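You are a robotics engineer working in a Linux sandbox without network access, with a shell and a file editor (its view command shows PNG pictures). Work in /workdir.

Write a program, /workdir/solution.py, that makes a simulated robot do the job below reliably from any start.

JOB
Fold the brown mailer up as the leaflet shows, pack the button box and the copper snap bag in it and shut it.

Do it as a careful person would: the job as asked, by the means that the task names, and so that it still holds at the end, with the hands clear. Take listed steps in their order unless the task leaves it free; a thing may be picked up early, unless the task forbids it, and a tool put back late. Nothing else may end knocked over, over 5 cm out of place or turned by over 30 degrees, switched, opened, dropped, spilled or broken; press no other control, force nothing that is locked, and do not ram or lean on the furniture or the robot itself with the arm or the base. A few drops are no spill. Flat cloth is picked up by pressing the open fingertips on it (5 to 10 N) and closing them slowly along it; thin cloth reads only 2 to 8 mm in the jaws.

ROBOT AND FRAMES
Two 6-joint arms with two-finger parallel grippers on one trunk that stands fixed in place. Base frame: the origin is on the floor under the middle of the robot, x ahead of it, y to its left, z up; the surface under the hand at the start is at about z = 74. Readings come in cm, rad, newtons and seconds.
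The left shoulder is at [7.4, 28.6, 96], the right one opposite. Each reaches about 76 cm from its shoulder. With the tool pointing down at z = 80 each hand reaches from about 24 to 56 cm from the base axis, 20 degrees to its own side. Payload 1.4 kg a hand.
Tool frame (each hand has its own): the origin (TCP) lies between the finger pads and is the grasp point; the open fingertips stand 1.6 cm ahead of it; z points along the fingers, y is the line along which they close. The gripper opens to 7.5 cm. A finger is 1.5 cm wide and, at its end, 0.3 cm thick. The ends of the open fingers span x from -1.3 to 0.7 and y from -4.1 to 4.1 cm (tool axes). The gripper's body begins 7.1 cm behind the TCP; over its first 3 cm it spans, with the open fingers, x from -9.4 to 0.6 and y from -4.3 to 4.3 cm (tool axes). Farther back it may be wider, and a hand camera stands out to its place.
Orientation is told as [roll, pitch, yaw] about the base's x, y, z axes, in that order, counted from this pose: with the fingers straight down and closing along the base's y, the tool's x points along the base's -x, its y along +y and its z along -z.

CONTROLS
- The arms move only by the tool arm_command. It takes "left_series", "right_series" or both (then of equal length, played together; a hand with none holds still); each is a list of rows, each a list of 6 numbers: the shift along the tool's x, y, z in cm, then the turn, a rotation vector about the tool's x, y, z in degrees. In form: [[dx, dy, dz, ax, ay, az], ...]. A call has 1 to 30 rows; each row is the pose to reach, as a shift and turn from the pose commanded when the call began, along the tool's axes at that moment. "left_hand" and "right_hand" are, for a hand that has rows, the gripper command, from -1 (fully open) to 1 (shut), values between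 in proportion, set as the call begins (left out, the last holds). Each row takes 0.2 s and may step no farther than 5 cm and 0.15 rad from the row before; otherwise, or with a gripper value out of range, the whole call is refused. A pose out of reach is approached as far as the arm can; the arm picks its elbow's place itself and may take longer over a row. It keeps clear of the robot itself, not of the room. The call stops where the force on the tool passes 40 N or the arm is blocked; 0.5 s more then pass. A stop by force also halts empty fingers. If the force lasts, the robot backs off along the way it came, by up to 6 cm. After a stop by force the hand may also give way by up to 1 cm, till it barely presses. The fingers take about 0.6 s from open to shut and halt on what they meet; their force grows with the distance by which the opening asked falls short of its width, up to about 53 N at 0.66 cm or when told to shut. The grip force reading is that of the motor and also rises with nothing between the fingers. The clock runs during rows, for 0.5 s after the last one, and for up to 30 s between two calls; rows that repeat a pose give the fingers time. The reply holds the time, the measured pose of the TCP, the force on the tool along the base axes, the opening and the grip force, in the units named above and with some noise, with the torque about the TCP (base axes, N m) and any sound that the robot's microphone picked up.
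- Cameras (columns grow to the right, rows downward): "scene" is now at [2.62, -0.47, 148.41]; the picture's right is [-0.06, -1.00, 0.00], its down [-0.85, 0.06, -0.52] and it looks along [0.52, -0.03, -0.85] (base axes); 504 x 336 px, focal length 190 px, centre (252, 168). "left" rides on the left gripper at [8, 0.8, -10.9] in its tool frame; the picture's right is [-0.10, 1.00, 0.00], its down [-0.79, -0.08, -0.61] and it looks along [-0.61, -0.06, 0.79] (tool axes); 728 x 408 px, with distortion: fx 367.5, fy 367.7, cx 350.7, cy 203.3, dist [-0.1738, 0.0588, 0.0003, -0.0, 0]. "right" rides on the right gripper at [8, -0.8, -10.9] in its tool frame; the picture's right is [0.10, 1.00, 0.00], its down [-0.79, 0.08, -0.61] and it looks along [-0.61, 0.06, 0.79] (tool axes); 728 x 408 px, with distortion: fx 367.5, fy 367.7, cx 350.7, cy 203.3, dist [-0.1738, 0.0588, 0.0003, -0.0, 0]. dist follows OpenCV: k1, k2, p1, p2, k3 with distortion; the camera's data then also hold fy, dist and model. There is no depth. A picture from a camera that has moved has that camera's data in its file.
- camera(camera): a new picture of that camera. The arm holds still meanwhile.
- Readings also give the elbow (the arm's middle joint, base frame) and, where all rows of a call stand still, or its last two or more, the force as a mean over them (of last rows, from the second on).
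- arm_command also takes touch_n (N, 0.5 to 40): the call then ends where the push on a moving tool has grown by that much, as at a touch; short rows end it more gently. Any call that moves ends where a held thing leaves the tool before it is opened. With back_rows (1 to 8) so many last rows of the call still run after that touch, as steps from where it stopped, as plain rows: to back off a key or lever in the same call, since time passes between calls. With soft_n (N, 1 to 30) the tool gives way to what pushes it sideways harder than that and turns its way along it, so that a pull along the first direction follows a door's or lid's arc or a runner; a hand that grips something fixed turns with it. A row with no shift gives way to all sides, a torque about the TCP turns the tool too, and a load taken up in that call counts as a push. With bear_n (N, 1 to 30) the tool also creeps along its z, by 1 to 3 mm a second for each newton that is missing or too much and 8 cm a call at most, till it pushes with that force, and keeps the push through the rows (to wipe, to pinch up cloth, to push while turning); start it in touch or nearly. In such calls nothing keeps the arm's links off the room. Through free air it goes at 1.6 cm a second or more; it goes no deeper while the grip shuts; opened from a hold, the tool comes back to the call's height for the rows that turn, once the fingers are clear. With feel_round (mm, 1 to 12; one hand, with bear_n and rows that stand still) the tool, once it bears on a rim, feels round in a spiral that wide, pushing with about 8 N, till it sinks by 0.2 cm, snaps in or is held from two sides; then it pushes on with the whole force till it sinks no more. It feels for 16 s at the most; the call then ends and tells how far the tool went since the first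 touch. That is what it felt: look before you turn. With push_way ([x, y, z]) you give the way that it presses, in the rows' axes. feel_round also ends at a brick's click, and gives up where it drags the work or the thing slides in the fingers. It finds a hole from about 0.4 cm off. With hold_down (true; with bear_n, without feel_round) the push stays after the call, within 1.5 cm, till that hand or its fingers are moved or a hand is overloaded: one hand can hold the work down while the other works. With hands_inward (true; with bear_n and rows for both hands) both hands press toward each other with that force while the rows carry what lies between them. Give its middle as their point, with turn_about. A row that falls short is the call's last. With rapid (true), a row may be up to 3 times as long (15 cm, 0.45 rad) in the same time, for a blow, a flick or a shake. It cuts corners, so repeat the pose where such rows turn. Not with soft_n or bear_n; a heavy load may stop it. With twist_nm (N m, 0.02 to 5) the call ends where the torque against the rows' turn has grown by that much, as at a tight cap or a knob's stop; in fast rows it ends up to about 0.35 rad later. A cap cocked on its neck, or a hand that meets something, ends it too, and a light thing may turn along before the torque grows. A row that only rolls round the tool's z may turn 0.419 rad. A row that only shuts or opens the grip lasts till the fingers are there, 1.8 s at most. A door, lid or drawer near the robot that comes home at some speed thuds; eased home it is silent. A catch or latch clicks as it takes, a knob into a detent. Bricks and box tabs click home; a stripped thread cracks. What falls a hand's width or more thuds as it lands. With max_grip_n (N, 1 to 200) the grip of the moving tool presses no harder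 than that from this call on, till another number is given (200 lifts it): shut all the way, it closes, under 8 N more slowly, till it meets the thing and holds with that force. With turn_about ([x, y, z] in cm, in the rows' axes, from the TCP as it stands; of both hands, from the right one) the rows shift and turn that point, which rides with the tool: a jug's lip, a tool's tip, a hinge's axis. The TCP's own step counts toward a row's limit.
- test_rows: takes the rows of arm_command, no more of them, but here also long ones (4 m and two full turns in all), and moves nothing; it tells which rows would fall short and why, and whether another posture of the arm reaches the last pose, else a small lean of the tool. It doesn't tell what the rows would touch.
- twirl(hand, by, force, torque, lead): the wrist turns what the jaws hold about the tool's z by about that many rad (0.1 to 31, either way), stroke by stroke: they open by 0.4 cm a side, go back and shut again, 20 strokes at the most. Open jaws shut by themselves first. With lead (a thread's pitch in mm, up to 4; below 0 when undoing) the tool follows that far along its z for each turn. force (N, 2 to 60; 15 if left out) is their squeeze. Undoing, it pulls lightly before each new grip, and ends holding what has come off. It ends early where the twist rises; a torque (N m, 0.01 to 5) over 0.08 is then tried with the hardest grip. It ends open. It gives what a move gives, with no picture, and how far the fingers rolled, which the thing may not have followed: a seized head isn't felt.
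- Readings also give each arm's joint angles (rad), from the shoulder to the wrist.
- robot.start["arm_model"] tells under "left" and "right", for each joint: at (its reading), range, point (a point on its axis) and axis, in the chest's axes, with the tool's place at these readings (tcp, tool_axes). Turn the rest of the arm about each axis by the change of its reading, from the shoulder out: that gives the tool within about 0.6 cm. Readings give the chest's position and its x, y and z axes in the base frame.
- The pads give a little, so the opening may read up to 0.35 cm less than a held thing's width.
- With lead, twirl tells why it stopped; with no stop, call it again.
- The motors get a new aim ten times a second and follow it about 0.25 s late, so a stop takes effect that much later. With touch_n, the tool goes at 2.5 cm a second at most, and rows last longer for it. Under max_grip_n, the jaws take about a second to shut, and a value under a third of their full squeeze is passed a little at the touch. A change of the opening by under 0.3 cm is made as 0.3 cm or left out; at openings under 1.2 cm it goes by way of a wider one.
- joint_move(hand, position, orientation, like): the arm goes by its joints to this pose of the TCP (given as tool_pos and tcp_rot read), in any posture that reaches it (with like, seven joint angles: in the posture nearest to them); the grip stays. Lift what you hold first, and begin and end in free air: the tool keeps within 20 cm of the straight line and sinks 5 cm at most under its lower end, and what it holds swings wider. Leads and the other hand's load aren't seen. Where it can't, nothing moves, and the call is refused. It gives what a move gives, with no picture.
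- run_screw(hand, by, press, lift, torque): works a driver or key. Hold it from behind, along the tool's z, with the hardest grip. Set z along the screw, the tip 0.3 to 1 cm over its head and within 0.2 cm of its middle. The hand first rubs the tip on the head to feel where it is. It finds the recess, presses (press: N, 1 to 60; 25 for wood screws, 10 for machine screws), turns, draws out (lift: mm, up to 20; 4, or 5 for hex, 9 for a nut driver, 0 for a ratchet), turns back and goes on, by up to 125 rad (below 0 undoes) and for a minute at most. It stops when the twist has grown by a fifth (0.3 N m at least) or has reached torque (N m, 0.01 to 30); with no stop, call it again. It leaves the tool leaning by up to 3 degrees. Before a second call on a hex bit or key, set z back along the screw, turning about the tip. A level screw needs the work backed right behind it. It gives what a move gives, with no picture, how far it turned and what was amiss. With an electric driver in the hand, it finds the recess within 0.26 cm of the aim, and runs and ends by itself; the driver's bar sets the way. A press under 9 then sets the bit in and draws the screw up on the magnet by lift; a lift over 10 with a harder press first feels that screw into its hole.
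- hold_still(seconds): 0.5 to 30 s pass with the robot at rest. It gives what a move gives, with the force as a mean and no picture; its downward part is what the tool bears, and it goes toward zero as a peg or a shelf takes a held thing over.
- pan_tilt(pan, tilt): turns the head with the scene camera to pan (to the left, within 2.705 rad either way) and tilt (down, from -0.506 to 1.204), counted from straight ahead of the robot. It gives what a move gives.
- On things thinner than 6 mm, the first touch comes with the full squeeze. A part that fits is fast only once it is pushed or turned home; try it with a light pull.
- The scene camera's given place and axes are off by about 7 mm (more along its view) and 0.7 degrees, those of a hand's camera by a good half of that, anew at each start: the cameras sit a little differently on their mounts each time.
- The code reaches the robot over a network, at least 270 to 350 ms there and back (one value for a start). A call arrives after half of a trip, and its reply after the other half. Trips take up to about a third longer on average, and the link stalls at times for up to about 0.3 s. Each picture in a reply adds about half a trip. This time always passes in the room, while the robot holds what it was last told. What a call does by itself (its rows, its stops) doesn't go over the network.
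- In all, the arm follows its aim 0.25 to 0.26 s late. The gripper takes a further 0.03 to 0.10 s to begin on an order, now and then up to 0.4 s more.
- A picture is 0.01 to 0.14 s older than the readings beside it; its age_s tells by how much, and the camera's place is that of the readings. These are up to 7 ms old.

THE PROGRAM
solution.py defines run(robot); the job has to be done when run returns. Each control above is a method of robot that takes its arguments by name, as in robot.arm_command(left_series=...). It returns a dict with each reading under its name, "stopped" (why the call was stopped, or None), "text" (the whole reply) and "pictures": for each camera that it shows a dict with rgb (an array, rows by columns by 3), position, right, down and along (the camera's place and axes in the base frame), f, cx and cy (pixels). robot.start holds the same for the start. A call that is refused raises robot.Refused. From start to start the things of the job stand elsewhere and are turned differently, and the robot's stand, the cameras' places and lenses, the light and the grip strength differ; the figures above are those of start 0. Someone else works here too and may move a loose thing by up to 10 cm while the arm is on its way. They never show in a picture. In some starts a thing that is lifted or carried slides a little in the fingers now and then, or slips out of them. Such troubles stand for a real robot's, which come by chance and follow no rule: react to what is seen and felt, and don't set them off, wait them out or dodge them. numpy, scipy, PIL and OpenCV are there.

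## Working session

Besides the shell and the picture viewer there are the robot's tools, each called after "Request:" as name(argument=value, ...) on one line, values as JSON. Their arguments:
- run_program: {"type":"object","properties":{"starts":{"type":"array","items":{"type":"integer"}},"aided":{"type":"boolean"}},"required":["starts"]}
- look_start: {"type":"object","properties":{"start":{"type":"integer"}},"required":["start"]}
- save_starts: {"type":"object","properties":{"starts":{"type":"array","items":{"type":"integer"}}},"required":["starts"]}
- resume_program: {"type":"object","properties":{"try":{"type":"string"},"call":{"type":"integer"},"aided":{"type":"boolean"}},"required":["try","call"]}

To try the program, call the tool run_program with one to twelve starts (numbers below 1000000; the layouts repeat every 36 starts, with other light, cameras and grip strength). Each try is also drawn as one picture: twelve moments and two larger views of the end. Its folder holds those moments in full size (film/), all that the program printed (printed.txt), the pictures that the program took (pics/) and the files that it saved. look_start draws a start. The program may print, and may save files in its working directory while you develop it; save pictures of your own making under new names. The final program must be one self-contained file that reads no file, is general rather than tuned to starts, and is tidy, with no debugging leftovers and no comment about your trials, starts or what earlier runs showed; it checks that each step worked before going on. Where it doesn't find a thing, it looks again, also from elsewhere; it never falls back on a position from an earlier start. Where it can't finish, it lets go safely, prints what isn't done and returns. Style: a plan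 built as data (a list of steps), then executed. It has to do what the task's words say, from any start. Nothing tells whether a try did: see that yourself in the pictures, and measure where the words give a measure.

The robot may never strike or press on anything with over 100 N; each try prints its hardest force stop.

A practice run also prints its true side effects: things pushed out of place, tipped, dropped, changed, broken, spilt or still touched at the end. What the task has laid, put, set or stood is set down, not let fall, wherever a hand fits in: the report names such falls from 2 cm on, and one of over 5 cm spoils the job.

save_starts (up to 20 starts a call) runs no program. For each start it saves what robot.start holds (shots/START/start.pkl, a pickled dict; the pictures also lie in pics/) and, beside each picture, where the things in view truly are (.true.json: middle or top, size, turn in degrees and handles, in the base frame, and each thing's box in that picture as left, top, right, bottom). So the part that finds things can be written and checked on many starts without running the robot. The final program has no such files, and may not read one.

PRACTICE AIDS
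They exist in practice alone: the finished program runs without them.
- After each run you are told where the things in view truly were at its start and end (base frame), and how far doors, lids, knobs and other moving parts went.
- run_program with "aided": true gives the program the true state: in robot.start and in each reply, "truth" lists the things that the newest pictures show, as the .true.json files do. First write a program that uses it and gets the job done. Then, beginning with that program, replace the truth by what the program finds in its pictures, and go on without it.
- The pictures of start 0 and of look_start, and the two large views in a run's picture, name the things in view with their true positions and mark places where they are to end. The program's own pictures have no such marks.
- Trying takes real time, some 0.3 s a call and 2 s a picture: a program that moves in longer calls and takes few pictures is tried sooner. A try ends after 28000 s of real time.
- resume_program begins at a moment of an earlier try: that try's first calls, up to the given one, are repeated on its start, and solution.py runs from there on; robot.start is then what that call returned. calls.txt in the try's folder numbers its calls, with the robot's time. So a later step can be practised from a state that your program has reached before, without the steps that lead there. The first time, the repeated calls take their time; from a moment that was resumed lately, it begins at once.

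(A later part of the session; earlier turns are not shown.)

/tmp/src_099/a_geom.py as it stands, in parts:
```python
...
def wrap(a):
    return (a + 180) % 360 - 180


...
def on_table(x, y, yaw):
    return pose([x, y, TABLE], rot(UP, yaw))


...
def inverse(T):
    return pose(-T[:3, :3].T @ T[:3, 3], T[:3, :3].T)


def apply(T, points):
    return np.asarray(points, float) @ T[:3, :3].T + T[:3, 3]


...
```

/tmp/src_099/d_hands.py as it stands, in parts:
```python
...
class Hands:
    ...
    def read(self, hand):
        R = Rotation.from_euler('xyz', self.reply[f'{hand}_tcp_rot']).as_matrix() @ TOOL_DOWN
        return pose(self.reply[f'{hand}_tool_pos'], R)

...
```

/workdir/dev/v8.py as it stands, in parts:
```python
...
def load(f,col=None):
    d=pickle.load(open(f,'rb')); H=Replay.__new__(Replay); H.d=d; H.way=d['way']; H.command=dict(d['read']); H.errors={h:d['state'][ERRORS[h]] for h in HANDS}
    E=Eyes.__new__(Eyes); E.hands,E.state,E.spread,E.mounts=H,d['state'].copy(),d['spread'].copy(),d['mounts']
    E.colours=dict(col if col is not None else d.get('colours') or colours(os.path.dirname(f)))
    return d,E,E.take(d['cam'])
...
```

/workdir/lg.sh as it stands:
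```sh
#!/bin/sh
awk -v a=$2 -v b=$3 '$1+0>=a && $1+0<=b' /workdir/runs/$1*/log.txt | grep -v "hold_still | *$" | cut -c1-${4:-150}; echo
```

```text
truly, at the end (base frame, cm): brown mailer middle [42.7, -0.5, 74.1], turned -90.0 degrees; brown mailer right wall top middle [42.7, -9.0, 80.3], turned to 88.9 degrees (shut 90.0, open 0.0); brown mailer right front ear middle [39.7, -9.0, 77.1], turned to 89.4 degrees (shut 90.0, open 0.0); brown mailer left wall top middle [42.7, 8.0, 80.2], turned to 91.4 degrees (shut 90.0, open 0.0); brown mailer left front ear middle [39.7, 8.0, 77.1], turned to 89.4 degrees (shut 90.0, open 0.0); brown mailer right outer wall middle [42.7, -9.4, 77.2], turned to 89.5 degrees (shut 90.0, open 0.0); brown mailer right inner wall middle [42.7, -8.6, 77.3], turned to 90.4 degrees (shut 90.0, open 0.0); brown mailer right lid wing middle [42.8, -7.9, 77.8], turned to 97.5 degrees (shut 90.0, open 0.0); brown mailer left outer wall middle [42.7, 8.4, 77.2], turned to 89.5 degrees (shut 90.0, open 0.0); brown mailer left inner wall middle [42.7, 7.6, 77.3], turned to 87.9 degrees (shut 90.0, open 0.0); brown mailer left lid wing middle [42.8, 6.8, 77.8], turned to 100.4 degrees (shut 90.0, open 0.0); brown mailer front wall middle [37.5, -0.5, 77.2], turned to 89.2 degrees (shut 90.0, open 0.0); brown mailer tuck flap middle [37.8, -0.5, 77.1], turned to 88.1 degrees (shut 90.0, open 0.0); brown mailer lid middle [42.7, -0.5, 80.0], turned to 91.5 degrees (shut 90.0, open 0.0); brown mailer back wall middle [47.8, -0.5, 77.2], turned to 91.2 degrees (shut 90.0, open 0.0); teal thread cone middle [41.5, -44.2, 79.6], turned 120.0 degrees
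truly, parts that move: brown mailer lid turns from 90 (shut) to 0 (open) degrees: -0 at the start, -10.5 to 91.5 on the way, 91.5 at the end; brown mailer back wall turns from 90 (shut) to 0 (open) degrees: -0 at the start, -0 to 146.4 on the way, 91.2 at the end; brown mailer right lid wing turns from 90 (shut) to 0 (open) degrees: 0 at the start, -0.1 to 166.6 on the way, 97.5 at the end; brown mailer left lid wing turns from 90 (shut) to 0 (open) degrees: 0 at the start, -0.1 to 171.1 on the way, 100.4 at the end; brown mailer tuck flap turns from 90 (shut) to 0 (open) degrees: -0 at the start, -0 to 115.5 on the way, 88.1 at the end; brown mailer right back ear turns from 90 (shut) to 0 (open) degrees: 0 at the start, -23.9 to 133.9 on the way, 89.4 at the end; brown mailer left inner wall turns from 90 (shut) to 0 (open) degrees: -0 at the start, -0 to 119.2 on the way, 87.9 at the end; brown mailer left wall top turns from 90 (shut) to 0 (open) degrees: -0 at the start, -0 to 99.7 on the way, 91.4 at the end
[25] edge 24 far 68 M 39.0,4.7,47.1 G -1.2,-0.3,0.1
The mailer is folded, packed and shut.
last: [393] press lid home: 92 88 off -0.1,0.1,-0.2 {'tu': -11}  t=896

start 85: the program ran to its end; ended at 911 s after 394 calls; force stops 0; side effects: none; picture: runs/100_start85/film.png
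truly, at the start (base frame, cm): brown mailer middle [32.1, -20.0, 74.1], turned -135.0 degrees; button box middle [31.6, -45.7, 74.9], turned -24.0 degrees; brown mailer inside top [32.3, -20.3, 74.3], turned -135.0 degrees; copper snap bag middle [50.5, 19.8, 74.9], turned -4.0 degrees; brown mailer right outer wall middle [23.6, -28.4, 74.1], turned to -0.0 degrees (shut 90.0, open 0.0); brown mailer right back ear middle [30.1, -33.3, 74.1], turned to 0.0 degrees (shut 90.0, open 0.0); brown mailer right wall top middle [21.2, -30.8, 74.1], turned to -0.0 degrees (shut 90.0, open 0.0); brown mailer right inner wall middle [18.8, -33.1, 74.1], turned to -0.0 degrees (shut 90.0, open 0.0); brown mailer right front ear middle [18.7, -21.9, 74.1], turned to -0.0 degrees (shut 90.0, open 0.0); brown mailer back wall middle [37.8, -25.9, 74.1], turned to -0.0 degrees (shut 90.0, open 0.0); brown mailer right lid wing middle [36.4, -38.6, 74.1], turned to 0.0 degrees (shut 90.0, open 0.0); brown mailer front wall middle [26.3, -14.2, 74.1], turned to 0.0 degrees (shut 90.0, open 0.0); brown mailer lid middle [43.5, -31.6, 74.1], turned to -0.0 degrees (shut 90.0, open 0.0); brown mailer left back ear middle [45.4, -18.2, 74.1], turned to 0.0 degrees (shut 90.0, open 0.0); brown mailer left outer wall middle [40.5, -11.7, 74.1], turned to -0.0 degrees (shut 90.0, open 0.0); brown mailer left front ear middle [34.0, -6.8, 74.1], turned to -0.0 degrees (shut 90.0, open 0.0)
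truly, at the end (base frame, cm): brown mailer middle [41.9, 0.3, 74.1], turned -93.0 degrees; brown mailer right wall top middle [41.4, -8.2, 80.3], turned to 90.3 degrees (shut 90.0, open 0.0); brown mailer left wall top middle [42.4, 8.8, 80.2], turned to 91.6 degrees (shut 90.0, open 0.0); brown mailer right front ear middle [38.5, -8.0, 77.1], turned to 89.4 degrees (shut 90.0, open 0.0); brown mailer left front ear middle [39.5, 9.0, 77.1], turned to 89.4 degrees (shut 90.0, open 0.0); brown mailer right outer wall middle [41.4, -8.5, 77.2], turned to 89.5 degrees (shut 90.0, open 0.0); brown mailer right inner wall middle [41.4, -7.8, 77.3], turned to 89.0 degrees (shut 90.0, open 0.0); brown mailer left outer wall middle [42.5, 9.1, 77.2], turned to 89.5 degrees (shut 90.0, open 0.0); brown mailer right lid wing middle [41.6, -7.1, 77.8], turned to 98.7 degrees (shut 90.0, open 0.0); brown mailer left inner wall middle [42.4, 8.4, 77.3], turned to 87.7 degrees (shut 90.0, open 0.0); brown mailer left lid wing middle [42.5, 7.6, 77.8], turned to 99.2 degrees (shut 90.0, open 0.0); brown mailer front wall middle [36.8, 0.6, 77.2], turned to 89.2 degrees (shut 90.0, open 0.0); brown mailer tuck flap middle [37.1, 0.6, 77.1], turned to 88.1 degrees (shut 90.0, open 0.0); brown mailer lid middle [42.0, 0.3, 80.0], turned to 91.5 degrees (shut 90.0, open 0.0); brown mailer back wall middle [47.0, 0.0, 77.2], turned to 91.2 degrees (shut 90.0, open 0.0); mailer leaflet middle [74.1, -5.0, 87.3], turned -90.0 degrees
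truly, parts that move: brown mailer right outer wall turns from 90 (shut) to 0 (open) degrees: -0 at the start, -0 to 90.4 on the way, 89.5 at the end; brown mailer right back ear turns from 90 (shut) to 0 (open) degrees: 0 at the start, -23.9 to 152.1 on the way, 89.4 at the end; brown mailer right wall top turns from 90 (shut) to 0 (open) degrees: -0 at the start, -0 to 99.5 on the way, 90.3 at the end; brown mailer right inner wall turns from 90 (shut) to 0 (open) degrees: -0 at the start, -0 to 119.4 on the way, 89 at the end; brown mailer right front ear turns from 90 (shut) to 0 (open) degrees: -0 at the start, -29.1 to 145.2 on the way, 89.4 at the end; brown mailer back wall turns from 90 (shut) to 0 (open) degrees: -0 at the start, -0 to 146.4 on the way, 91.2 at the end; brown mailer right lid wing turns from 90 (shut) to 0 (open) degrees: 0 at the start, 0 to 168.3 on the way, 98.7 at the end; brown mailer front wall turns from 90 (shut) to 0 (open) degrees: 0 at the start, 0 to 148.9 on the way, 89.2 at the end
[25] edge 20 far 64 M 31.7,-20.3,-135.7 G -0.4,-0.3,-0.7
The mailer is folded, packed and shut.
last: [394] press lid home: 92 88 off 0.0,-0.4,-0.2 {'tu': -10}  t=911

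start 86: the program ran to its end; ended at 948 s after 405 calls; force stops 0; side effects: none; picture: runs/100_start86/film.png
truly, at the start (base frame, cm): brown mailer middle [46.1, -5.0, 74.1], turned -36.0 degrees; button box middle [50.7, -30.1, 74.9], turned -41.0 degrees; brown mailer inside top [46.3, -4.7, 74.3], turned -36.0 degrees; copper snap bag middle [38.3, 37.2, 74.9], turned -134.0 degrees; knurled mast rod middle [36.5, -56.0, 81.0], turned -90.0 degrees; plain mast rod middle [36.5, -61.5, 81.0], turned -90.0 degrees; teal thread cone middle [46.5, -54.2, 79.6], turned 120.0 degrees; peg block middle [36.5, -61.0, 75.2], turned -90.0 degrees; black thumb nut middle [36.5, -66.5, 76.1], turned -90.0 degrees; orange thread cone middle [46.5, -63.5, 79.6], turned -20.0 degrees; purple thread cone middle [56.0, -54.2, 79.6], turned 50.0 degrees; yellow thread cone middle [56.0, -63.5, 79.6], turned -90.0 degrees; bar rest middle [39.5, -88.0, 74.6], turned -90.0 degrees; cone stand base middle [50.2, -88.0, 78.5], turned -90.0 degrees; brown mailer right front ear middle [50.1, -17.8, 74.1], turned to -0.0 degrees (shut 90.0, open 0.0)
truly, at the end (base frame, cm): brown mailer middle [41.1, 0.0, 74.1], turned -93.0 degrees; brown mailer right wall top middle [40.6, -8.5, 80.2], turned to 90.6 degrees (shut 90.0, open 0.0); brown mailer right front ear middle [37.7, -8.4, 77.1], turned to 89.4 degrees (shut 90.0, open 0.0); brown mailer left wall top middle [41.6, 8.5, 80.3], turned to 90.4 degrees (shut 90.0, open 0.0); brown mailer left front ear middle [38.7, 8.6, 77.1], turned to 89.4 degrees (shut 90.0, open 0.0); brown mailer right outer wall middle [40.6, -8.9, 77.2], turned to 89.5 degrees (shut 90.0, open 0.0); brown mailer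 right inner wall middle [40.7, -8.1, 77.3], turned to 88.7 degrees (shut 90.0, open 0.0); brown mailer right lid wing middle [40.8, -7.4, 77.8], turned to 97.5 degrees (shut 90.0, open 0.0); brown mailer left outer wall middle [41.6, 8.8, 77.2], turned to 89.5 degrees (shut 90.0, open 0.0); brown mailer left inner wall middle [41.6, 8.1, 77.3], turned to 89.0 degrees (shut 90.0, open 0.0); brown mailer left lid wing middle [41.6, 7.3, 77.8], turned to 99.2 degrees (shut 90.0, open 0.0); brown mailer front wall middle [35.9, 0.3, 77.2], turned to 89.2 degrees (shut 90.0, open 0.0); brown mailer tuck flap middle [36.2, 0.3, 77.1], turned to 88.1 degrees (shut 90.0, open 0.0); brown mailer lid middle [41.1, 0.0, 80.0], turned to 91.5 degrees (shut 90.0, open 0.0); brown mailer back wall middle [46.2, -0.3, 77.2], turned to 91.2 degrees (shut 90.0, open 0.0); teal thread cone middle [46.5, -54.2, 79.6], turned 120.0 degrees
truly, parts that move: brown mailer right front ear turns from 90 (shut) to 0 (open) degrees: -0 at the start, -28.7 to 145.7 on the way, 89.4 at the end; brown mailer left lid wing turns from 90 (shut) to 0 (open) degrees: 0 at the start, 0 to 169 on the way, 99.2 at the end; brown mailer left inner wall turns from 90 (shut) to 0 (open) degrees: -0 at the start, -0 to 119.2 on the way, 89 at the end; brown mailer left back ear turns from 90 (shut) to 0 (open) degrees: 0 at the start, -23.9 to 139.6 on the way, 89.4 at the end; brown mailer front wall turns from 90 (shut) to 0 (open) degrees: 0 at the start, 0 to 148.8 on the way, 89.2 at the end; brown mailer left front ear turns from 90 (shut) to 0 (open) degrees: -0 at the start, -28.7 to 144.9 on the way, 89.4 at the end; brown mailer left wall top turns from 90 (shut) to 0 (open) degrees: -0 at the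 start, -0.1 to 99.7 on the way, 90.4 at the end; brown mailer left outer wall turns from 90 (shut) to 0 (open) degrees: -0 at the start, -0.1 to 90.4 on the way, 89.5 at the end
[25] edge 21 far 73 M 46.0,-5.1,-36.1 G -0.1,-0.1,-0.1
The mailer is folded, packed and shut.
last: [405] press lid home: 92 88 off -0.1,0.1,0.1   t=947

start 96: the program ran to its end; ended at 980 s after 408 calls; force stops 1, the hardest at 40 N; side effects: none; picture: runs/100_start96/film.png
truly, at the start (base frame, cm): brown mailer middle [45.8, -5.1, 74.1], turned -87.0 degrees; button box middle [59.3, -34.9, 74.9], turned 127.0 degrees; brown mailer inside top [46.2, -5.1, 74.3], turned -87.0 degrees; copper snap bag middle [69.8, 17.9, 74.9], turned -75.0 degrees; knurled mast rod middle [41.5, -61.0, 81.0], turned -90.0 degrees; plain mast rod middle [41.5, -66.5, 81.0], turned -90.0 degrees; peg block middle [41.5, -66.0, 75.2], turned -90.0 degrees; teal thread cone middle [51.5, -59.2, 79.6], turned 120.0 degrees; black thumb nut middle [41.5, -71.5, 76.1], turned -90.0 degrees; orange thread cone middle [51.5, -68.5, 79.6], turned -20.0 degrees; brown mailer left inner wall middle [44.8, 13.4, 74.1], turned to -0.0 degrees (shut 90.0, open 0.0); brown mailer right inner wall middle [46.7, -23.7, 74.1], turned to -0.0 degrees (shut 90.0, open 0.0); brown mailer left wall top middle [45.0, 10.2, 74.1], turned to -0.0 degrees (shut 90.0, open 0.0); purple thread cone middle [61.0, -59.2, 79.6], turned 50.0 degrees; brown mailer right front ear middle [38.3, -16.3, 74.1], turned to -0.0 degrees (shut 90.0, open 0.0); brown mailer right wall top middle [46.6, -20.4, 74.1], turned to -0.0 degrees (shut 90.0, open 0.0)
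truly, at the end (base frame, cm): brown mailer middle [45.4, -1.2, 74.1], turned -98.0 degrees; brown mailer right wall top middle [44.2, -9.6, 80.2], turned to 90.6 degrees (shut 90.0, open 0.0); brown mailer right front ear middle [41.3, -9.2, 77.1], turned to 89.4 degrees (shut 90.0, open 0.0); brown mailer right outer wall middle [44.2, -9.9, 77.2], turned to 89.5 degrees (shut 90.0, open 0.0); brown mailer right inner wall middle [44.3, -9.2, 77.3], turned to 88.7 degrees (shut 90.0, open 0.0); brown mailer right lid wing middle [44.5, -8.5, 77.8], turned to 98.6 degrees (shut 90.0, open 0.0); brown mailer left front ear middle [43.7, 7.7, 77.1], turned to 89.4 degrees (shut 90.0, open 0.0); brown mailer left wall top middle [46.6, 7.3, 80.3], turned to 89.7 degrees (shut 90.0, open 0.0); brown mailer left outer wall middle [46.7, 7.6, 77.2], turned to 89.5 degrees (shut 90.0, open 0.0); brown mailer front wall middle [40.3, -0.4, 77.2], turned to 89.2 degrees (shut 90.0, open 0.0); brown mailer left inner wall middle [46.6, 6.9, 77.3], turned to 89.6 degrees (shut 90.0, open 0.0); brown mailer tuck flap middle [40.6, -0.5, 77.1], turned to 88.1 degrees (shut 90.0, open 0.0); brown mailer left lid wing middle [46.6, 6.1, 77.8], turned to 98.5 degrees (shut 90.0, open 0.0); brown mailer lid middle [45.5, -1.2, 80.0], turned to 91.5 degrees (shut 90.0, open 0.0); brown mailer back wall middle [50.5, -1.9, 77.2], turned to 91.2 degrees (shut 90.0, open 0.0)
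truly, parts that move: brown mailer left inner wall turns from 90 (shut) to 0 (open) degrees: -0 at the start, -0.1 to 119.4 on the way, 89.6 at the end; brown mailer right inner wall turns from 90 (shut) to 0 (open) degrees: -0 at the start, -0 to 119.6 on the way, 88.7 at the end; brown mailer left wall top turns from 90 (shut) to 0 (open) degrees: -0 at the start, -0 to 99.7 on the way, 89.7 at the end; brown mailer right front ear turns from 90 (shut) to 0 (open) degrees: -0 at the start, -27.8 to 143.5 on the way, 89.4 at the end; brown mailer right wall top turns from 90 (shut) to 0 (open) degrees: -0 at the start, -0 to 99.2 on the way, 90.6 at the end; brown mailer left front ear turns from 90 (shut) to 0 (open) degrees: -0 at the start, -27.8 to 144.7 on the way, 89.4 at the end; brown mailer left outer wall turns from 90 (shut) to 0 (open) degrees: -0 at the start, -0.1 to 90.4 on the way, 89.5 at the end; brown mailer right outer wall turns from 90 (shut) to 0 (open) degrees: -0 at the start, -0 to 90.4 on the way, 89.5 at the end
[25] edge 34 far 77 M 45.0,-5.6,-87.2 G -0.8,-0.5,-0.2
The mailer is folded, packed and shut.
last: [408] press lid home: 92 88 off -0.1,0.3,-0.2 {'tu': -17}  t=980

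start 97: the program ran to its end; ended at 970 s after 411 calls; force stops 0; side effects: none; picture: runs/100_start97/film.png
truly, at the start (base frame, cm): brown mailer middle [39.8, -0.8, 74.1], turned 59.0 degrees; button box middle [40.3, -33.0, 74.9], turned 125.0 degrees; brown mailer inside top [39.5, -0.6, 74.3], turned 59.0 degrees; copper snap bag middle [62.2, 18.8, 74.9], turned 62.0 degrees; knurled mast rod middle [31.5, -61.0, 81.0], turned -90.0 degrees; plain mast rod middle [31.5, -66.5, 81.0], turned -90.0 degrees; teal thread cone middle [41.5, -59.2, 79.6], turned 120.0 degrees; peg block middle [31.5, -66.0, 75.2], turned -90.0 degrees; orange thread cone middle [41.5, -68.5, 79.6], turned -20.0 degrees; black thumb nut middle [31.5, -71.5, 76.1], turned -90.0 degrees; purple thread cone middle [51.0, -59.2, 79.6], turned 50.0 degrees; yellow thread cone middle [51.0, -68.5, 79.6], turned -90.0 degrees; brown mailer right lid wing middle [31.1, 16.1, 74.1], turned to 0.0 degrees (shut 90.0, open 0.0); brown mailer left inner wall middle [30.2, -16.7, 74.1], turned to -0.0 degrees (shut 90.0, open 0.0); brown mailer tuck flap middle [19.4, 11.6, 74.1], turned to -0.0 degrees (shut 90.0, open 0.0); brown mailer right back ear middle [38.5, 12.6, 74.1], turned to 0.0 degrees (shut 90.0, open 0.0)
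truly, at the end (base frame, cm): brown mailer middle [42.6, -0.7, 74.1], turned -91.0 degrees; brown mailer right wall top middle [42.5, -9.2, 80.3], turned to 83.7 degrees (shut 90.0, open 0.0); brown mailer right front ear middle [39.6, -9.1, 77.1], turned to 89.4 degrees (shut 90.0, open 0.0); brown mailer left wall top middle [42.8, 7.9, 80.3], turned to 84.4 degrees (shut 90.0, open 0.0); brown mailer left front ear middle [39.8, 7.9, 77.1], turned to 89.4 degrees (shut 90.0, open 0.0); brown mailer right outer wall middle [42.5, -9.5, 77.2], turned to 89.6 degrees (shut 90.0, open 0.0); brown mailer right inner wall middle [42.5, -8.8, 77.4], turned to 95.6 degrees (shut 90.0, open 0.0); brown mailer right lid wing middle [42.7, -8.0, 77.8], turned to 98.5 degrees (shut 90.0, open 0.0); brown mailer left outer wall middle [42.8, 8.2, 77.2], turned to 89.6 degrees (shut 90.0, open 0.0); brown mailer left inner wall middle [42.8, 7.5, 77.4], turned to 94.9 degrees (shut 90.0, open 0.0); brown mailer left lid wing middle [42.9, 6.7, 77.8], turned to 98.3 degrees (shut 90.0, open 0.0); brown mailer front wall middle [37.4, -0.6, 77.2], turned to 89.2 degrees (shut 90.0, open 0.0); brown mailer tuck flap middle [37.7, -0.6, 77.1], turned to 88.1 degrees (shut 90.0, open 0.0); brown mailer lid middle [42.7, -0.7, 80.0], turned to 91.5 degrees (shut 90.0, open 0.0); brown mailer back wall middle [47.7, -0.7, 77.2], turned to 91.2 degrees (shut 90.0, open 0.0); knurled mast rod middle [31.5, -61.0, 81.0], turned -90.0 degrees
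truly, parts that move: brown mailer right lid wing turns from 90 (shut) to 0 (open) degrees: 0 at the start, 0 to 169.1 on the way, 98.5 at the end; brown mailer left inner wall turns from 90 (shut) to 0 (open) degrees: -0 at the start, -0.1 to 119.2 on the way, 94.9 at the end; brown mailer tuck flap turns from 90 (shut) to 0 (open) degrees: -0 at the start, -0 to 115.9 on the way, 88.1 at the end; brown mailer right back ear turns from 90 (shut) to 0 (open) degrees: 0 at the start, -23.9 to 133.9 on the way, 89.4 at the end; brown mailer lid turns from 90 (shut) to 0 (open) degrees: -0 at the start, -11.4 to 91.5 on the way, 91.5 at the end; brown mailer left wall top turns from 90 (shut) to 0 (open) degrees: -0 at the start, -0 to 99.7 on the way, 84.4 at the end; brown mailer left front ear turns from 90 (shut) to 0 (open) degrees: -0 at the start, -27.8 to 145.6 on the way, 89.4 at the end; brown mailer left outer wall turns from 90 (shut) to 0 (open) degrees: -0 at the start, -0 to 90.4 on the way, 89.6 at the end
[25] edge 24 far 71 M 39.1,-0.9,59.0 G -0.7,-0.1,0.0
The mailer is folded, packed and shut.
last: [411] press lid home: 92 88 off -0.0,0.1,0.5 {'tu': -14, 'Lto': 5, 'Lin': -5, 'Rto': 6, 'Rin': -6}  t=970

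start 106: the program ran to its end; ended at 975 s after 414 calls; force stops 0; side effects: none; picture: runs/100_start106/film.png
truly, at the start (base frame, cm): brown mailer middle [52.7, -17.3, 74.1], turned 65.0 degrees; button box middle [40.1, -41.5, 74.9], turned 25.0 degrees; brown mailer inside top [52.4, -17.1, 74.3], turned 65.0 degrees; copper snap bag middle [64.6, 25.2, 74.9], turned 138.0 degrees; knurled mast rod middle [41.5, -61.0, 81.0], turned -90.0 degrees; plain mast rod middle [41.5, -66.5, 81.0], turned -90.0 degrees; peg block middle [41.5, -66.0, 75.2], turned -90.0 degrees; black thumb nut middle [41.5, -71.5, 76.1], turned -90.0 degrees; teal thread cone middle [51.5, -59.2, 79.6], turned 120.0 degrees; orange thread cone middle [51.5, -68.5, 79.6], turned -20.0 degrees; brown mailer left inner wall middle [45.0, -34.2, 74.1], turned to -0.0 degrees (shut 90.0, open 0.0); purple thread cone middle [61.0, -59.2, 79.6], turned 50.0 degrees; yellow thread cone middle [61.0, -68.5, 79.6], turned -90.0 degrees; brown mailer left wall top middle [46.4, -31.2, 74.1], turned to -0.0 degrees (shut 90.0, open 0.0); brown mailer left outer wall middle [47.8, -28.1, 74.1], turned to -0.0 degrees (shut 90.0, open 0.0); brown mailer left back ear middle [40.9, -23.7, 74.1], turned to 0.0 degrees (shut 90.0, open 0.0)
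truly, at the end (base frame, cm): brown mailer middle [39.8, -1.3, 74.1], turned -93.0 degrees; brown mailer right wall top middle [39.3, -9.8, 80.3], turned to 89.4 degrees (shut 90.0, open 0.0); brown mailer right front ear middle [36.4, -9.6, 77.1], turned to 89.4 degrees (shut 90.0, open 0.0); brown mailer right outer wall middle [39.3, -10.2, 77.2], turned to 89.5 degrees (shut 90.0, open 0.0); brown mailer right inner wall middle [39.3, -9.4, 77.3], turned to 89.9 degrees (shut 90.0, open 0.0); brown mailer left wall top middle [40.3, 7.2, 80.3], turned to 89.2 degrees (shut 90.0, open 0.0); brown mailer right lid wing middle [39.5, -8.8, 77.8], turned to 95.9 degrees (shut 90.0, open 0.0); brown mailer left front ear middle [37.4, 7.3, 77.1], turned to 89.4 degrees (shut 90.0, open 0.0); brown mailer left outer wall middle [40.3, 7.5, 77.2], turned to 89.5 degrees (shut 90.0, open 0.0); brown mailer left inner wall middle [40.3, 6.8, 77.3], turned to 90.1 degrees (shut 90.0, open 0.0); brown mailer left lid wing middle [40.4, 6.2, 77.8], turned to 94.1 degrees (shut 90.0, open 0.0); brown mailer lid middle [39.8, -1.3, 80.0], turned to 91.5 degrees (shut 90.0, open 0.0); brown mailer front wall middle [34.6, -1.0, 77.2], turned to 89.2 degrees (shut 90.0, open 0.0); brown mailer tuck flap middle [34.9, -1.0, 77.1], turned to 88.1 degrees (shut 90.0, open 0.0); brown mailer back wall middle [44.9, -1.6, 77.2], turned to 91.2 degrees (shut 90.0, open 0.0)
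truly, parts that move: brown mailer left inner wall turns from 90 (shut) to 0 (open) degrees: -0 at the start, -0 to 119.7 on the way, 90.1 at the end; brown mailer left wall top turns from 90 (shut) to 0 (open) degrees: -0 at the start, -0.1 to 99.7 on the way, 89.2 at the end; brown mailer left outer wall turns from 90 (shut) to 0 (open) degrees: -0 at the start, -0.2 to 90.4 on the way, 89.5 at the end; brown mailer left back ear turns from 90 (shut) to 0 (open) degrees: 0 at the start, -23.9 to 138.6 on the way, 89.4 at the end; brown mailer left lid wing turns from 90 (shut) to 0 (open) degrees: 0 at the start, 0 to 160.4 on the way, 94.1 at the end; brown mailer left front ear turns from 90 (shut) to 0 (open) degrees: -0 at the start, -29.7 to 145.9 on the way, 89.4 at the end; brown mailer lid turns from 90 (shut) to 0 (open) degrees: -0 at the start, -10.6 to 91.5 on the way, 91.5 at the end; brown mailer back wall turns from 90 (shut) to 0 (open) degrees: -0 at the start, -0.1 to 146.4 on the way, 91.2 at the end
[25] edge 33 far 80 M 52.5,-17.3,65.4 G -0.2,-0.0,0.4
The mailer is folded, packed and shut.
last: [414] press lid home: 92 88 off 0.1,0.0,-0.2 {'tu': -65}  t=975

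start 107: the program ran to its end; ended at 927 s after 395 calls; force stops 0; side effects: none; picture: runs/100_start107/film.png
truly, at the start (base frame, cm): brown mailer middle [41.7, -5.8, 74.1], turned -109.0 degrees; button box middle [49.7, -40.7, 74.9], turned 39.0 degrees; brown mailer inside top [42.1, -6.0, 74.3], turned -109.0 degrees; copper snap bag middle [40.2, 25.7, 74.9], turned 53.0 degrees; knurled mast rod middle [36.5, -56.0, 81.0], turned -90.0 degrees; plain mast rod middle [36.5, -61.5, 81.0], turned -90.0 degrees; brown mailer front wall middle [34.0, -3.2, 74.1], turned to 0.0 degrees (shut 90.0, open 0.0); brown mailer left front ear middle [37.6, 7.0, 74.1], turned to -0.0 degrees (shut 90.0, open 0.0); peg block middle [36.5, -61.0, 75.2], turned -90.0 degrees; teal thread cone middle [46.5, -54.2, 79.6], turned 120.0 degrees; black thumb nut middle [36.5, -66.5, 76.1], turned -90.0 degrees; brown mailer right front ear middle [30.6, -13.3, 74.1], turned to -0.0 degrees (shut 90.0, open 0.0); brown mailer left outer wall middle [45.6, 5.4, 74.1], turned to -0.0 degrees (shut 90.0, open 0.0); orange thread cone middle [46.5, -63.5, 79.6], turned -20.0 degrees; brown mailer left wall top middle [46.7, 8.6, 74.1], turned to -0.0 degrees (shut 90.0, open 0.0); brown mailer left inner wall middle [47.8, 11.7, 74.1], turned to -0.0 degrees (shut 90.0, open 0.0)
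truly, at the end (base frame, cm): brown mailer middle [40.6, -0.6, 74.1], turned -93.0 degrees; brown mailer right wall top middle [40.2, -9.1, 80.3], turned to 84.2 degrees (shut 90.0, open 0.0); brown mailer right front ear middle [37.3, -8.9, 77.1], turned to 89.4 degrees (shut 90.0, open 0.0); brown mailer left wall top middle [41.0, 7.9, 80.2], turned to 93.1 degrees (shut 90.0, open 0.0); brown mailer left front ear middle [38.0, 8.1, 77.1], turned to 89.4 degrees (shut 90.0, open 0.0); brown mailer right outer wall middle [40.2, -9.4, 77.2], turned to 89.6 degrees (shut 90.0, open 0.0); brown mailer right inner wall middle [40.2, -8.7, 77.4], turned to 95.0 degrees (shut 90.0, open 0.0); brown mailer right lid wing middle [40.4, -8.1, 77.8], turned to 95.2 degrees (shut 90.0, open 0.0); brown mailer left outer wall middle [41.0, 8.3, 77.2], turned to 89.6 degrees (shut 90.0, open 0.0); brown mailer left inner wall middle [40.9, 7.6, 77.2], turned to 86.2 degrees (shut 90.0, open 0.0); brown mailer left lid wing middle [41.0, 6.9, 77.8], turned to 94.8 degrees (shut 90.0, open 0.0); brown mailer lid middle [40.6, -0.6, 80.0], turned to 91.5 degrees (shut 90.0, open 0.0); brown mailer front wall middle [35.4, -0.3, 77.2], turned to 89.2 degrees (shut 90.0, open 0.0); brown mailer tuck flap middle [35.7, -0.3, 77.1], turned to 88.1 degrees (shut 90.0, open 0.0); brown mailer back wall middle [45.7, -0.8, 77.2], turned to 91.2 degrees (shut 90.0, open 0.0); teal thread cone middle [46.5, -54.2, 79.6], turned 120.0 degrees
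truly, parts that move: brown mailer front wall turns from 90 (shut) to 0 (open) degrees: 0 at the start, 0 to 148.5 on the way, 89.2 at the end; brown mailer left front ear turns from 90 (shut) to 0 (open) degrees: -0 at the start, -27.8 to 146.1 on the way, 89.4 at the end; brown mailer right front ear turns from 90 (shut) to 0 (open) degrees: -0 at the start, -27.8 to 145.1 on the way, 89.4 at the end; brown mailer left outer wall turns from 90 (shut) to 0 (open) degrees: -0 at the start, -0.1 to 90.4 on the way, 89.6 at the end; brown mailer left wall top turns from 90 (shut) to 0 (open) degrees: -0 at the start, -0 to 99.7 on the way, 93.1 at the end; brown mailer left inner wall turns from 90 (shut) to 0 (open) degrees: -0 at the start, -0 to 109.8 on the way, 86.2 at the end; brown mailer right inner wall turns from 90 (shut) to 0 (open) degrees: -0 at the start, -0 to 119.1 on the way, 95 at the end; brown mailer right wall top turns from 90 (shut) to 0 (open) degrees: -0 at the start, -0.1 to 99.3 on the way, 84.2 at the end
[25] edge 28 far 72 M 42.2,-5.8,-109.3 G 0.5,-0.0,-0.3
The mailer is folded, packed and shut.
last: [395] press lid home: 92 88 off 0.1,0.1,0.9 {'li': 9, 'tu': -16, 'Rto': 5, 'Rin': -5}  t=927
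```

```bash
cd /workdir; for s in 78 79 80 81 82 83 85 86 96 97 106 107; do echo "== $s"; grep -n "lost\|force\|thud\|short" runs/100_start$s/log.txt | cut -c1-170; awk -F'[]:]' '{c[$2]++} END{for(k in c) if(c[k]>1) printf "%s x%d;", k, c[k]; print ""}' runs/100_start$s/steps.txt; grep -v "off\|:   $" runs/100_start$s/steps.txt | cut -c1-150; grep "}.*[a-z]\{3\} \|[0-9]  [a-z]" runs/100_start$s/steps.txt | cut -c1-170; done
```

```text
== 78
68:81 167 r9 -3.3,-8.0,0.2 e-0.3,-0.4,0.0 g6.5 F1 | Lou=1 M=36.9,-6.2,8.0 stopped in row 4 (right hand): the force on the tool passed 
116:132 304 r3 -4.1,-4.9,4.7 e-0.1,0.2,-5.9 g3.0 F2 |   row 2 (row 2: the arm would meet the other arm; short by 2.3 cm
357:390 894 hold_still | ba=90 li=89 tu=91 Lto=88 M=44.0,-0.5,-89.0 box=43.4,-3.0,75.2,180.0 bag=43.2,4.2,75.2,-80.0 stopped (right hand): the force on the tool passed it
 lift front wall x2; turn box to face robot x3; lay blank sideways x2;
== 79
75:88 195 r20 0.2,26.1,0.2 e0.2,1.7,-0.4 g0.0 F2 | fr=135 tu=16 Lfrea=-2 Rfrea=-2 M=38.1,7.2,-168.0 stopped in row 20 (right hand): the force on the tool passed
108:123 295 l3 4.1,-4.5,8.4 e0.1,0.8,-2.2 g3.0 F9 |   row 3 (row 3: joint 4 at its end (1 is at the shoulder); short by 0.5 cm
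 lift front wall x2; turn box to face robot x2;
== 80
366:397 932 r5 0.4,-3.5,6.4 e0.4,-0.5,-0.2 g0.0 F3 |  stopped in row 5 (right hand): the force on the tool passed 
 lift front wall x2; turn box to face robot x2; lift tuck flap x2;
== 81
 lift front wall x2; turn box to face robot x2;
== 82
343:375 866 r5 0.3,-3.3,6.5 e0.3,-0.3,-0.1 g0.0 F1 | li=91 tu=88 Rin=91 M=41.8,-1.2,-93.0 box=41.4,-3.8,75.2,-2.0 bag=41.6,3.1,75.2,-81.0 stopped in row 5 (right hand): t
 lift front wall x2; turn box to face robot x2;
== 83
 lift front wall x2; turn box to face robot x2;
== 85
 turn box to face robot x3;
== 86
 lift front wall x2; turn box to face robot x3;
== 96
81:98 214 l20 -0.5,25.4,0.4 e-0.5,1.0,-0.2 g0.0 F1 | fr=132 ba=1 li=1 tu=26 Lfrea=0 Rfrea=0 M=44.4,-7.6,-8.0 stopped in row 20 (left hand): the force on the tool passed 
 lift front wall x2; turn box to face robot x2; lay blank sideways x2; lift tuck flap x2;
== 97
 lift front wall x2; turn box to face robot x2; lay blank sideways x2; lift tuck flap x2;
== 106
 lift front wall x2; turn box to face robot x2; lay blank sideways x3; lift tuck flap x2;
== 107
 lift front wall x2; turn box to face robot x2; lift tuck flap x2;
```

```bash
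cd /workdir; cat > dev/fin.py <<'E'
# final item poses in the mailer frame, from the hook's pickles
import pickle,glob,sys,numpy as np
exec(open('/workdir/src/a_geom.py').read())
for r in sorted(glob.glob('/workdir/runs/'+sys.argv[1]+'*')):
    out={}
    for f in sorted(glob.glob(r+'/p*_scene.pkl')):
        d=pickle.load(open(f,'rb')); T=d['truth']
        if 'brown mailer' not in T: continue
        m=T['brown mailer']; M=on_table(*m['centre'][:2],m['yaw'])
        if d['tag'].startswith('pack the copper') or d['tag'].startswith('fold the right wing'):
            for n in ('button box','copper snap bag'):
                t=T[n]; out[n]=np.round(apply(inverse(M),t['centre']),1).tolist()+[round(wrap(t['yaw']-m['yaw']))]
    print(r[-9:],out,[round(T['brown mailer '+k]['now'],1) for k in ('lid','tuck flap','left lid wing','right lid wing')])
E
python3 dev/fin.py 100; python3 dev/fin.py 099
```

```text
Traceback (most recent call last):
  File "/workdir/dev/fin.py", line 12, in <module>
    t=T[n]; out[n]=np.round(apply(inverse(M),t['centre']),1).tolist()+[round(wrap(t['yaw']-m['yaw']))]
                                                                                  ~^^^^^^^
KeyError: 'yaw'
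Traceback (most recent call last):
  File "/workdir/dev/fin.py", line 12, in <module>
    t=T[n]; out[n]=np.round(apply(inverse(M),t['centre']),1).tolist()+[round(wrap(t['yaw']-m['yaw']))]
                                                                                  ~^^^^^^^
KeyError: 'yaw'
```

```bash
cd /workdir; sed -i "s/t\['yaw'\]-m/t.get('yaw',m['yaw']+999)-m/" dev/fin.py; python3 dev/fin.py 100; python3 dev/fin.py 099; ./lg.sh 100_start78 290 407 190 | grep -v "^[0-9]* [0-9]* l[0-9]* .* r[0-9]* .*| *$" | tail -100
```

```text
_start106 {'button box': [2.3, -0.2, 1.2, 91], 'copper snap bag': [-4.3, 0.0, 1.4, -81]} [91.5, 88.1, 94.1, 95.9]
_start107 {'button box': [2.3, -0.4, 1.2, 91], 'copper snap bag': [-3.9, 0.0, 1.4, -81]} [91.5, 88.1, 94.8, 95.2]
0_start78 {'button box': [2.4, -0.4, 1.2, -91], 'copper snap bag': [-4.1, -0.4, 1.4, -81]} [90.3, 89.3, 95.8, 89.5]
0_start79 {'button box': [2.6, -0.7, 1.2, 90], 'copper snap bag': [-4.1, 0.1, 1.2, -81]} [91.5, 88.1, 90.7, 99.2]
0_start80 {'button box': [2.3, -0.4, 1.2, -89], 'copper snap bag': [-3.6, -0.5, 1.4, -81]} [91.5, 88.1, 98.9, 95.7]
0_start81 {'button box': [2.2, -0.4, 1.2, 91], 'copper snap bag': [-4.0, 0.5, 1.2, -81]} [91.5, 88.1, 93.5, 98.4]
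0_start82 {'button box': [2.3, -0.1, 1.2, 91], 'copper snap bag': [-4.0, -0.4, 1.4, -81]} [91.5, 88.1, 95.7, 92.4]
0_start83 {'button box': [2.2, -0.2, 1.2, -91], 'copper snap bag': [-3.6, -0.1, 1.2, -81]} [91.5, 88.1, 100.4, 97.5]
0_start85 {'button box': [2.5, 0.4, 1.2, 89], 'copper snap bag': [-3.6, 0.3, 1.3, -81]} [91.5, 88.1, 99.2, 98.7]
0_start86 {'button box': [2.3, -0.3, 1.2, 90], 'copper snap bag': [-3.8, -0.4, 1.2, -81]} [91.5, 88.1, 99.2, 97.5]
0_start96 {'button box': [2.4, 0.3, 1.2, -90], 'copper snap bag': [-4.6, -0.7, 1.3, -81]} [91.5, 88.1, 98.5, 98.6]
0_start97 {'button box': [2.4, -0.0, 1.2, -91], 'copper snap bag': [-3.6, -0.0, 1.2, -81]} [91.5, 88.1, 98.3, 98.5]
9_start52 {'button box': [2.4, -0.3, 1.2, 90], 'copper snap bag': [-3.6, -0.1, 1.4, -81]} [91.5, 88.1, 95.9, 95.4]
9_start58 {'button box': [2.6, 0.3, 1.2, 90], 'copper snap bag': [-3.9, 0.0, 1.2, -81]} [91.5, 88.1, 95.8, 95.7]
9_start73 {'button box': [2.4, 0.1, 1.2, -90], 'copper snap bag': [-3.5, -0.6, 1.2, -81]} [91.5, 88.1, 95.8, 96.0]
9_start74 {'button box': [2.3, -0.5, 1.2, -90], 'copper snap bag': [-3.6, 0.3, 1.2, -81]} [91.5, 88.1, 94.1, 95.4]
9_start76 {'button box': [2.6, -0.3, 1.2, -90], 'copper snap bag': [-3.9, 0.0, 1.2, -81]} [91.5, 88.1, 95.9, 96.1]
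9_start77 {'button box': [2.6, -0.2, 1.2, -90], 'copper snap bag': [-3.8, -0.7, 1.4, -81]} [91.5, 88.1, 93.0, 93.4]
290 652 r6 39.1,7.9,0.2 e0.2,-0.2,-0.3 g4.5 F2 | box=52.2,-38.4,74.9,91.0 
291 653 r2 39.0,7.9,2.7 e0.1,-0.2,-0.4 g4.5 F4 | box=52.2,-38.4,77.3,91.0 
292 660 r30 22.5,-5.0,21.1 e20.3,-3.9,11.1 g4.5 F6 | box=38.5,-22.6,95.6,-172.0 
293 666 r27 2.2,-1.4,9.6 e-0.1,-0.3,-0.4 g4.5 F2 | box=41.2,-2.0,84.1,-177.0 
294 669 r9 2.5,0.2,1.7 e0.3,-0.3,-0.3 g4.5 F4 | box=42.8,-2.3,76.2,-178.0 
295 670 r2 2.5,0.1,0.7 e0.2,-0.3,-0.3 g4.5 F2 | box=42.8,-2.3,75.3,-178.0 
296 672 r3 2.5,0.4,1.0 e0.2,-0.0,-0.1 g5.7 F2 | M=43.0,0.2,-88.0 box=42.8,-2.2,75.2,-178.0 
297 675 r10 2.3,-2.9,10.7 e-0.0,-0.3,-0.3 g5.7 F4 |  
304 688 l16 -38.7,-0.4,17.0 e-0.1,-0.1,0.1 g7.5 F0 |  
306 693 l14 -38.8,0.1,6.5 e-0.0,0.2,0.1 g7.5 F4 |  
308 696 l7 -39.4,3.7,0.6 e0.1,-0.0,0.1 g7.5 F6 |  
309 703 l6 -39.4,4.1,0.6 e0.0,0.4,0.1 g0.4 F4 | bag=45.4,39.4,75.1,-80.0 
310 704 l2 -39.3,3.6,3.0 e0.1,-0.1,0.0 g0.4 F4 | bag=44.9,39.2,77.6,-80.0 
311 711 l28 -3.6,-1.5,9.6 e-0.1,-0.4,-0.4 g0.4 F3 | bag=41.1,3.5,84.1,-80.0 
312 714 l9 -3.9,0.3,1.6 e-0.4,-0.1,-0.4 g0.4 F3 | bag=42.9,3.9,76.2,-80.0 
313 715 l2 -3.8,0.2,0.7 e-0.3,-0.2,-0.3 g0.4 F6 | bag=42.9,3.9,75.4,-80.0 
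314 716 l3 -4.1,0.4,0.8 e-0.7,-0.0,-0.2 g2.5 F2 | M=43.1,0.0,-88.0 box=43.0,-2.5,75.2,-178.0 bag=42.9,3.8,75.5,-80.0 
315 719 l10 -3.7,-2.6,10.9 e-0.2,-0.0,-0.2 g2.5 F2 | bag=42.9,3.9,75.4,-80.0 
322 732 l12 -15.8,5.5,13.3 e-0.1,0.2,-0.1 g3.6 F7 |  
323 734 l6 -6.3,5.4,10.3 e-0.0,0.2,0.3 g3.6 F2 |  
324 735 l3 -6.3,5.4,10.3 e-0.0,0.2,0.3 g0.2 F2 | li=1 M=43.5,0.0,-88.0 box=43.1,-2.4,75.2,-179.0 bag=43.0,3.9,75.4,-80.0 
325 736 l1 -6.3,5.5,10.4 e0.0,0.3,0.4 g0.2 F9 | M=43.5,-0.1,-88.0 box=43.2,-2.5,75.2,-178.0 bag=43.1,3.9,75.4,-80.0 
326 740 r13 15.2,8.9,14.8 e0.2,0.1,-0.2 g0.0 F9 | li=0 
327 741 r4 11.4,7.5,11.6 e0.1,0.0,-0.2 g0.0 F7 |  
328 745 r14 4.5,3.4,11.7 e0.4,0.3,-0.1 g0.0 F3 | Rwi=154 box=43.1,-2.5,75.2,-179.0 bag=43.0,3.9,75.4,-80.0 
329 751 hold_still | Rwi=153 box=43.1,-2.5,75.2,-178.0 
330 754 r9 14.5,0.8,11.7 e0.2,0.1,-0.1 g0.0 F5 | Rwi=90 
331 755 l2 -6.4,5.4,10.3 e-0.1,0.2,0.3 g0.2 F3 | box=43.1,-2.5,75.2,-179.0 
332 757 l2 -6.4,5.4,10.3 e-0.1,0.2,0.3 g3.0 F0 | bag=43.0,4.0,75.4,-80.0 
333 758 l4 -15.0,5.1,12.9 e-0.3,-0.1,-0.2 g3.0 F7 |  
340 778 l24 -15.9,5.1,13.2 e-0.2,-0.1,-0.2 g3.6 F1 |  
341 780 l6 -6.2,5.1,10.2 e0.1,-0.1,0.2 g3.6 F3 |  
342 781 l3 -6.2,5.1,10.2 e0.1,-0.1,0.2 g0.2 F2 | M=43.6,0.0,-88.0 box=43.2,-2.4,75.2,-179.0 bag=43.1,4.0,75.4,-80.0 
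343 782 l1 -6.2,5.2,10.3 e0.1,-0.0,0.3 g0.2 F9 |  
344 786 r15 12.2,6.8,26.1 e0.2,0.1,-0.2 g0.0 F1 |  
345 789 r7 2.9,6.4,20.1 e-0.1,-0.2,-0.2 g0.0 F3 | fr=90 
346 791 r9 3.1,1.3,15.7 e0.1,0.4,0.0 g0.0 F6 | li=1 tu=100 M=43.5,0.0,-89.0 box=43.1,-2.4,75.2,180.0 bag=43.1,4.1,75.4,-80.0 
347 797 hold_still | tu=101 
350 800 r5 3.0,3.4,19.9 e0.0,0.1,-0.2 g0.0 F5 | tu=59 
351 803 r9 3.3,0.5,14.9 e0.3,-0.4,-0.8 g0.0 F4 | tu=107 bag=43.0,4.1,75.4,-80.0 
355 812 r5 3.1,3.2,20.1 e0.1,-0.1,0.0 g0.0 F8 | tu=63 bag=43.1,4.1,75.4,-80.0 
356 813 r4 12.2,3.3,22.9 e0.2,-0.0,-0.2 g0.0 F4 |  
357 814 l2 -6.2,5.0,10.3 e0.1,-0.2,0.3 g0.2 F3 | li=-1 box=43.0,-2.4,75.3,-179.0 bag=43.0,4.1,75.5,-80.0 
358 816 l2 -6.3,5.1,10.4 e0.0,-0.1,0.4 g3.0 F2 | M=43.5,0.0,-88.0 box=43.0,-2.4,75.2,-179.0 bag=43.0,4.1,75.4,-80.0 
359 818 l4 -15.0,5.2,13.2 e-0.2,0.0,0.1 g3.0 F6 |  
366 837 r22 12.4,-1.4,19.6 e0.3,-0.0,-0.2 g3.6 F3 |  
367 839 r6 4.3,2.7,17.6 e-0.0,0.0,-0.0 g3.6 F2 |  
368 841 r3 4.3,2.7,17.6 e-0.0,0.1,-0.0 g0.2 F3 | tu=61 M=43.5,0.0,-89.0 box=43.0,-2.4,75.2,180.0 
369 842 r2 4.1,2.7,17.7 e-0.2,0.0,0.1 g0.2 F7 |  
370 846 l17 -15.0,8.7,15.1 e-0.1,-0.1,0.1 g0.0 F3 |  
371 848 l4 -11.4,7.3,11.7 e-0.1,-0.2,-0.1 g0.0 F4 |  
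372 852 l14 -4.6,4.5,11.8 e-0.8,0.7,-0.0 g0.0 F8 | tu=62 Lwi=169 M=43.8,-0.2,-90.0 box=43.3,-2.6,75.3,179.0 bag=43.5,3.9,75.5,-80.0 
373 858 hold_still | M=43.9,-0.2,-90.0 box=43.4,-2.6,75.2,179.0 
374 860 l9 -14.4,0.8,11.9 e-0.0,0.1,0.1 g0.0 F4 | Lwi=99 
375 861 r2 4.4,3.0,17.6 e0.1,0.3,-0.1 g0.2 F1 | li=0 tu=61 M=43.9,-0.1,-89.0 box=43.5,-2.5,75.2,180.0 bag=43.5,4.1,75.4,-80.0 
376 863 r2 4.2,2.8,17.6 e-0.1,0.1,0.0 g3.0 F2 | tu=60 M=43.9,0.0,-89.0 box=43.5,-2.4,75.2,180.0 bag=43.4,4.1,75.4,-80.0 
377 864 r4 11.9,-1.1,20.1 e-0.2,0.1,0.2 g3.0 F4 |  
384 882 r17 1.8,4.8,22.5 e-0.2,0.1,-0.1 g4.7 F12 |  
385 883 r3 1.8,4.2,18.8 e-0.2,0.1,0.3 g4.6 F0 | li=2 tu=61 
386 885 r6 1.8,3.7,14.7 e-0.2,0.7,0.0 g4.7 F7 | li=5 tu=115 bag=43.4,4.2,75.4,-80.0 
387 887 r2 1.9,2.0,13.9 e-0.1,-0.5,-0.5 g3.9 F6 | ba=91 li=10 tu=114 
388 890 r13 1.8,-2.3,7.5 e-0.2,0.3,0.4 g3.9 F6 | li=72 tu=108 M=44.6,0.1,-88.0 box=44.1,-2.3,75.2,-179.0 bag=43.9,4.3,75.4,-80.0 
389 893 r10 2.5,-4.2,6.3 e0.5,-0.4,0.1 g3.8 F17 | fr=89 li=90 tu=92 Lto=89 Lwi=98 Rto=84 Rin=95 M=43.8,-0.5,-89.0 box=43.4,-2.9,75.2,180.0 bag=43.3,3.9,75.2,-80.0 
390 894 hold_still | ba=90 li=89 tu=91 Lto=88 M=44.0,-0.5,-89.0 box=43.4,-3.0,75.2,180.0 bag=43.2,4.2,75.2,-80.0 stopped (right hand): the force on the tool passed its limit
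391 896 r4 0.7,-2.0,16.6 e-1.3,1.9,4.5 g3.9 F3 | Lin=91 
393 901 joint_move |  
399 912 r15 0.1,-2.9,11.6 e0.1,0.1,-0.1 g0.0 F6 |  
400 914 r5 0.8,-4.0,6.1 e0.8,-1.0,-0.5 g0.0 F18 | ba=91 li=91 tu=90 Lto=87 Lin=92 Lwi=96 Rin=96 M=44.0,-0.7,-89.0 box=43.4,-3.3,75.2,180.0 bag=43.2,4.2,75.1,-80.0 
401 919 hold_still | li=90 tu=89 Rto=83 M=44.2,-0.6,-88.0 box=44.2,-3.1,75.2,179.0 bag=43.2,4.3,75.2,-80.0 
402 921 r6 -1.3,-1.7,15.9 e-1.3,1.3,4.3 g0.0 F3 |  
```

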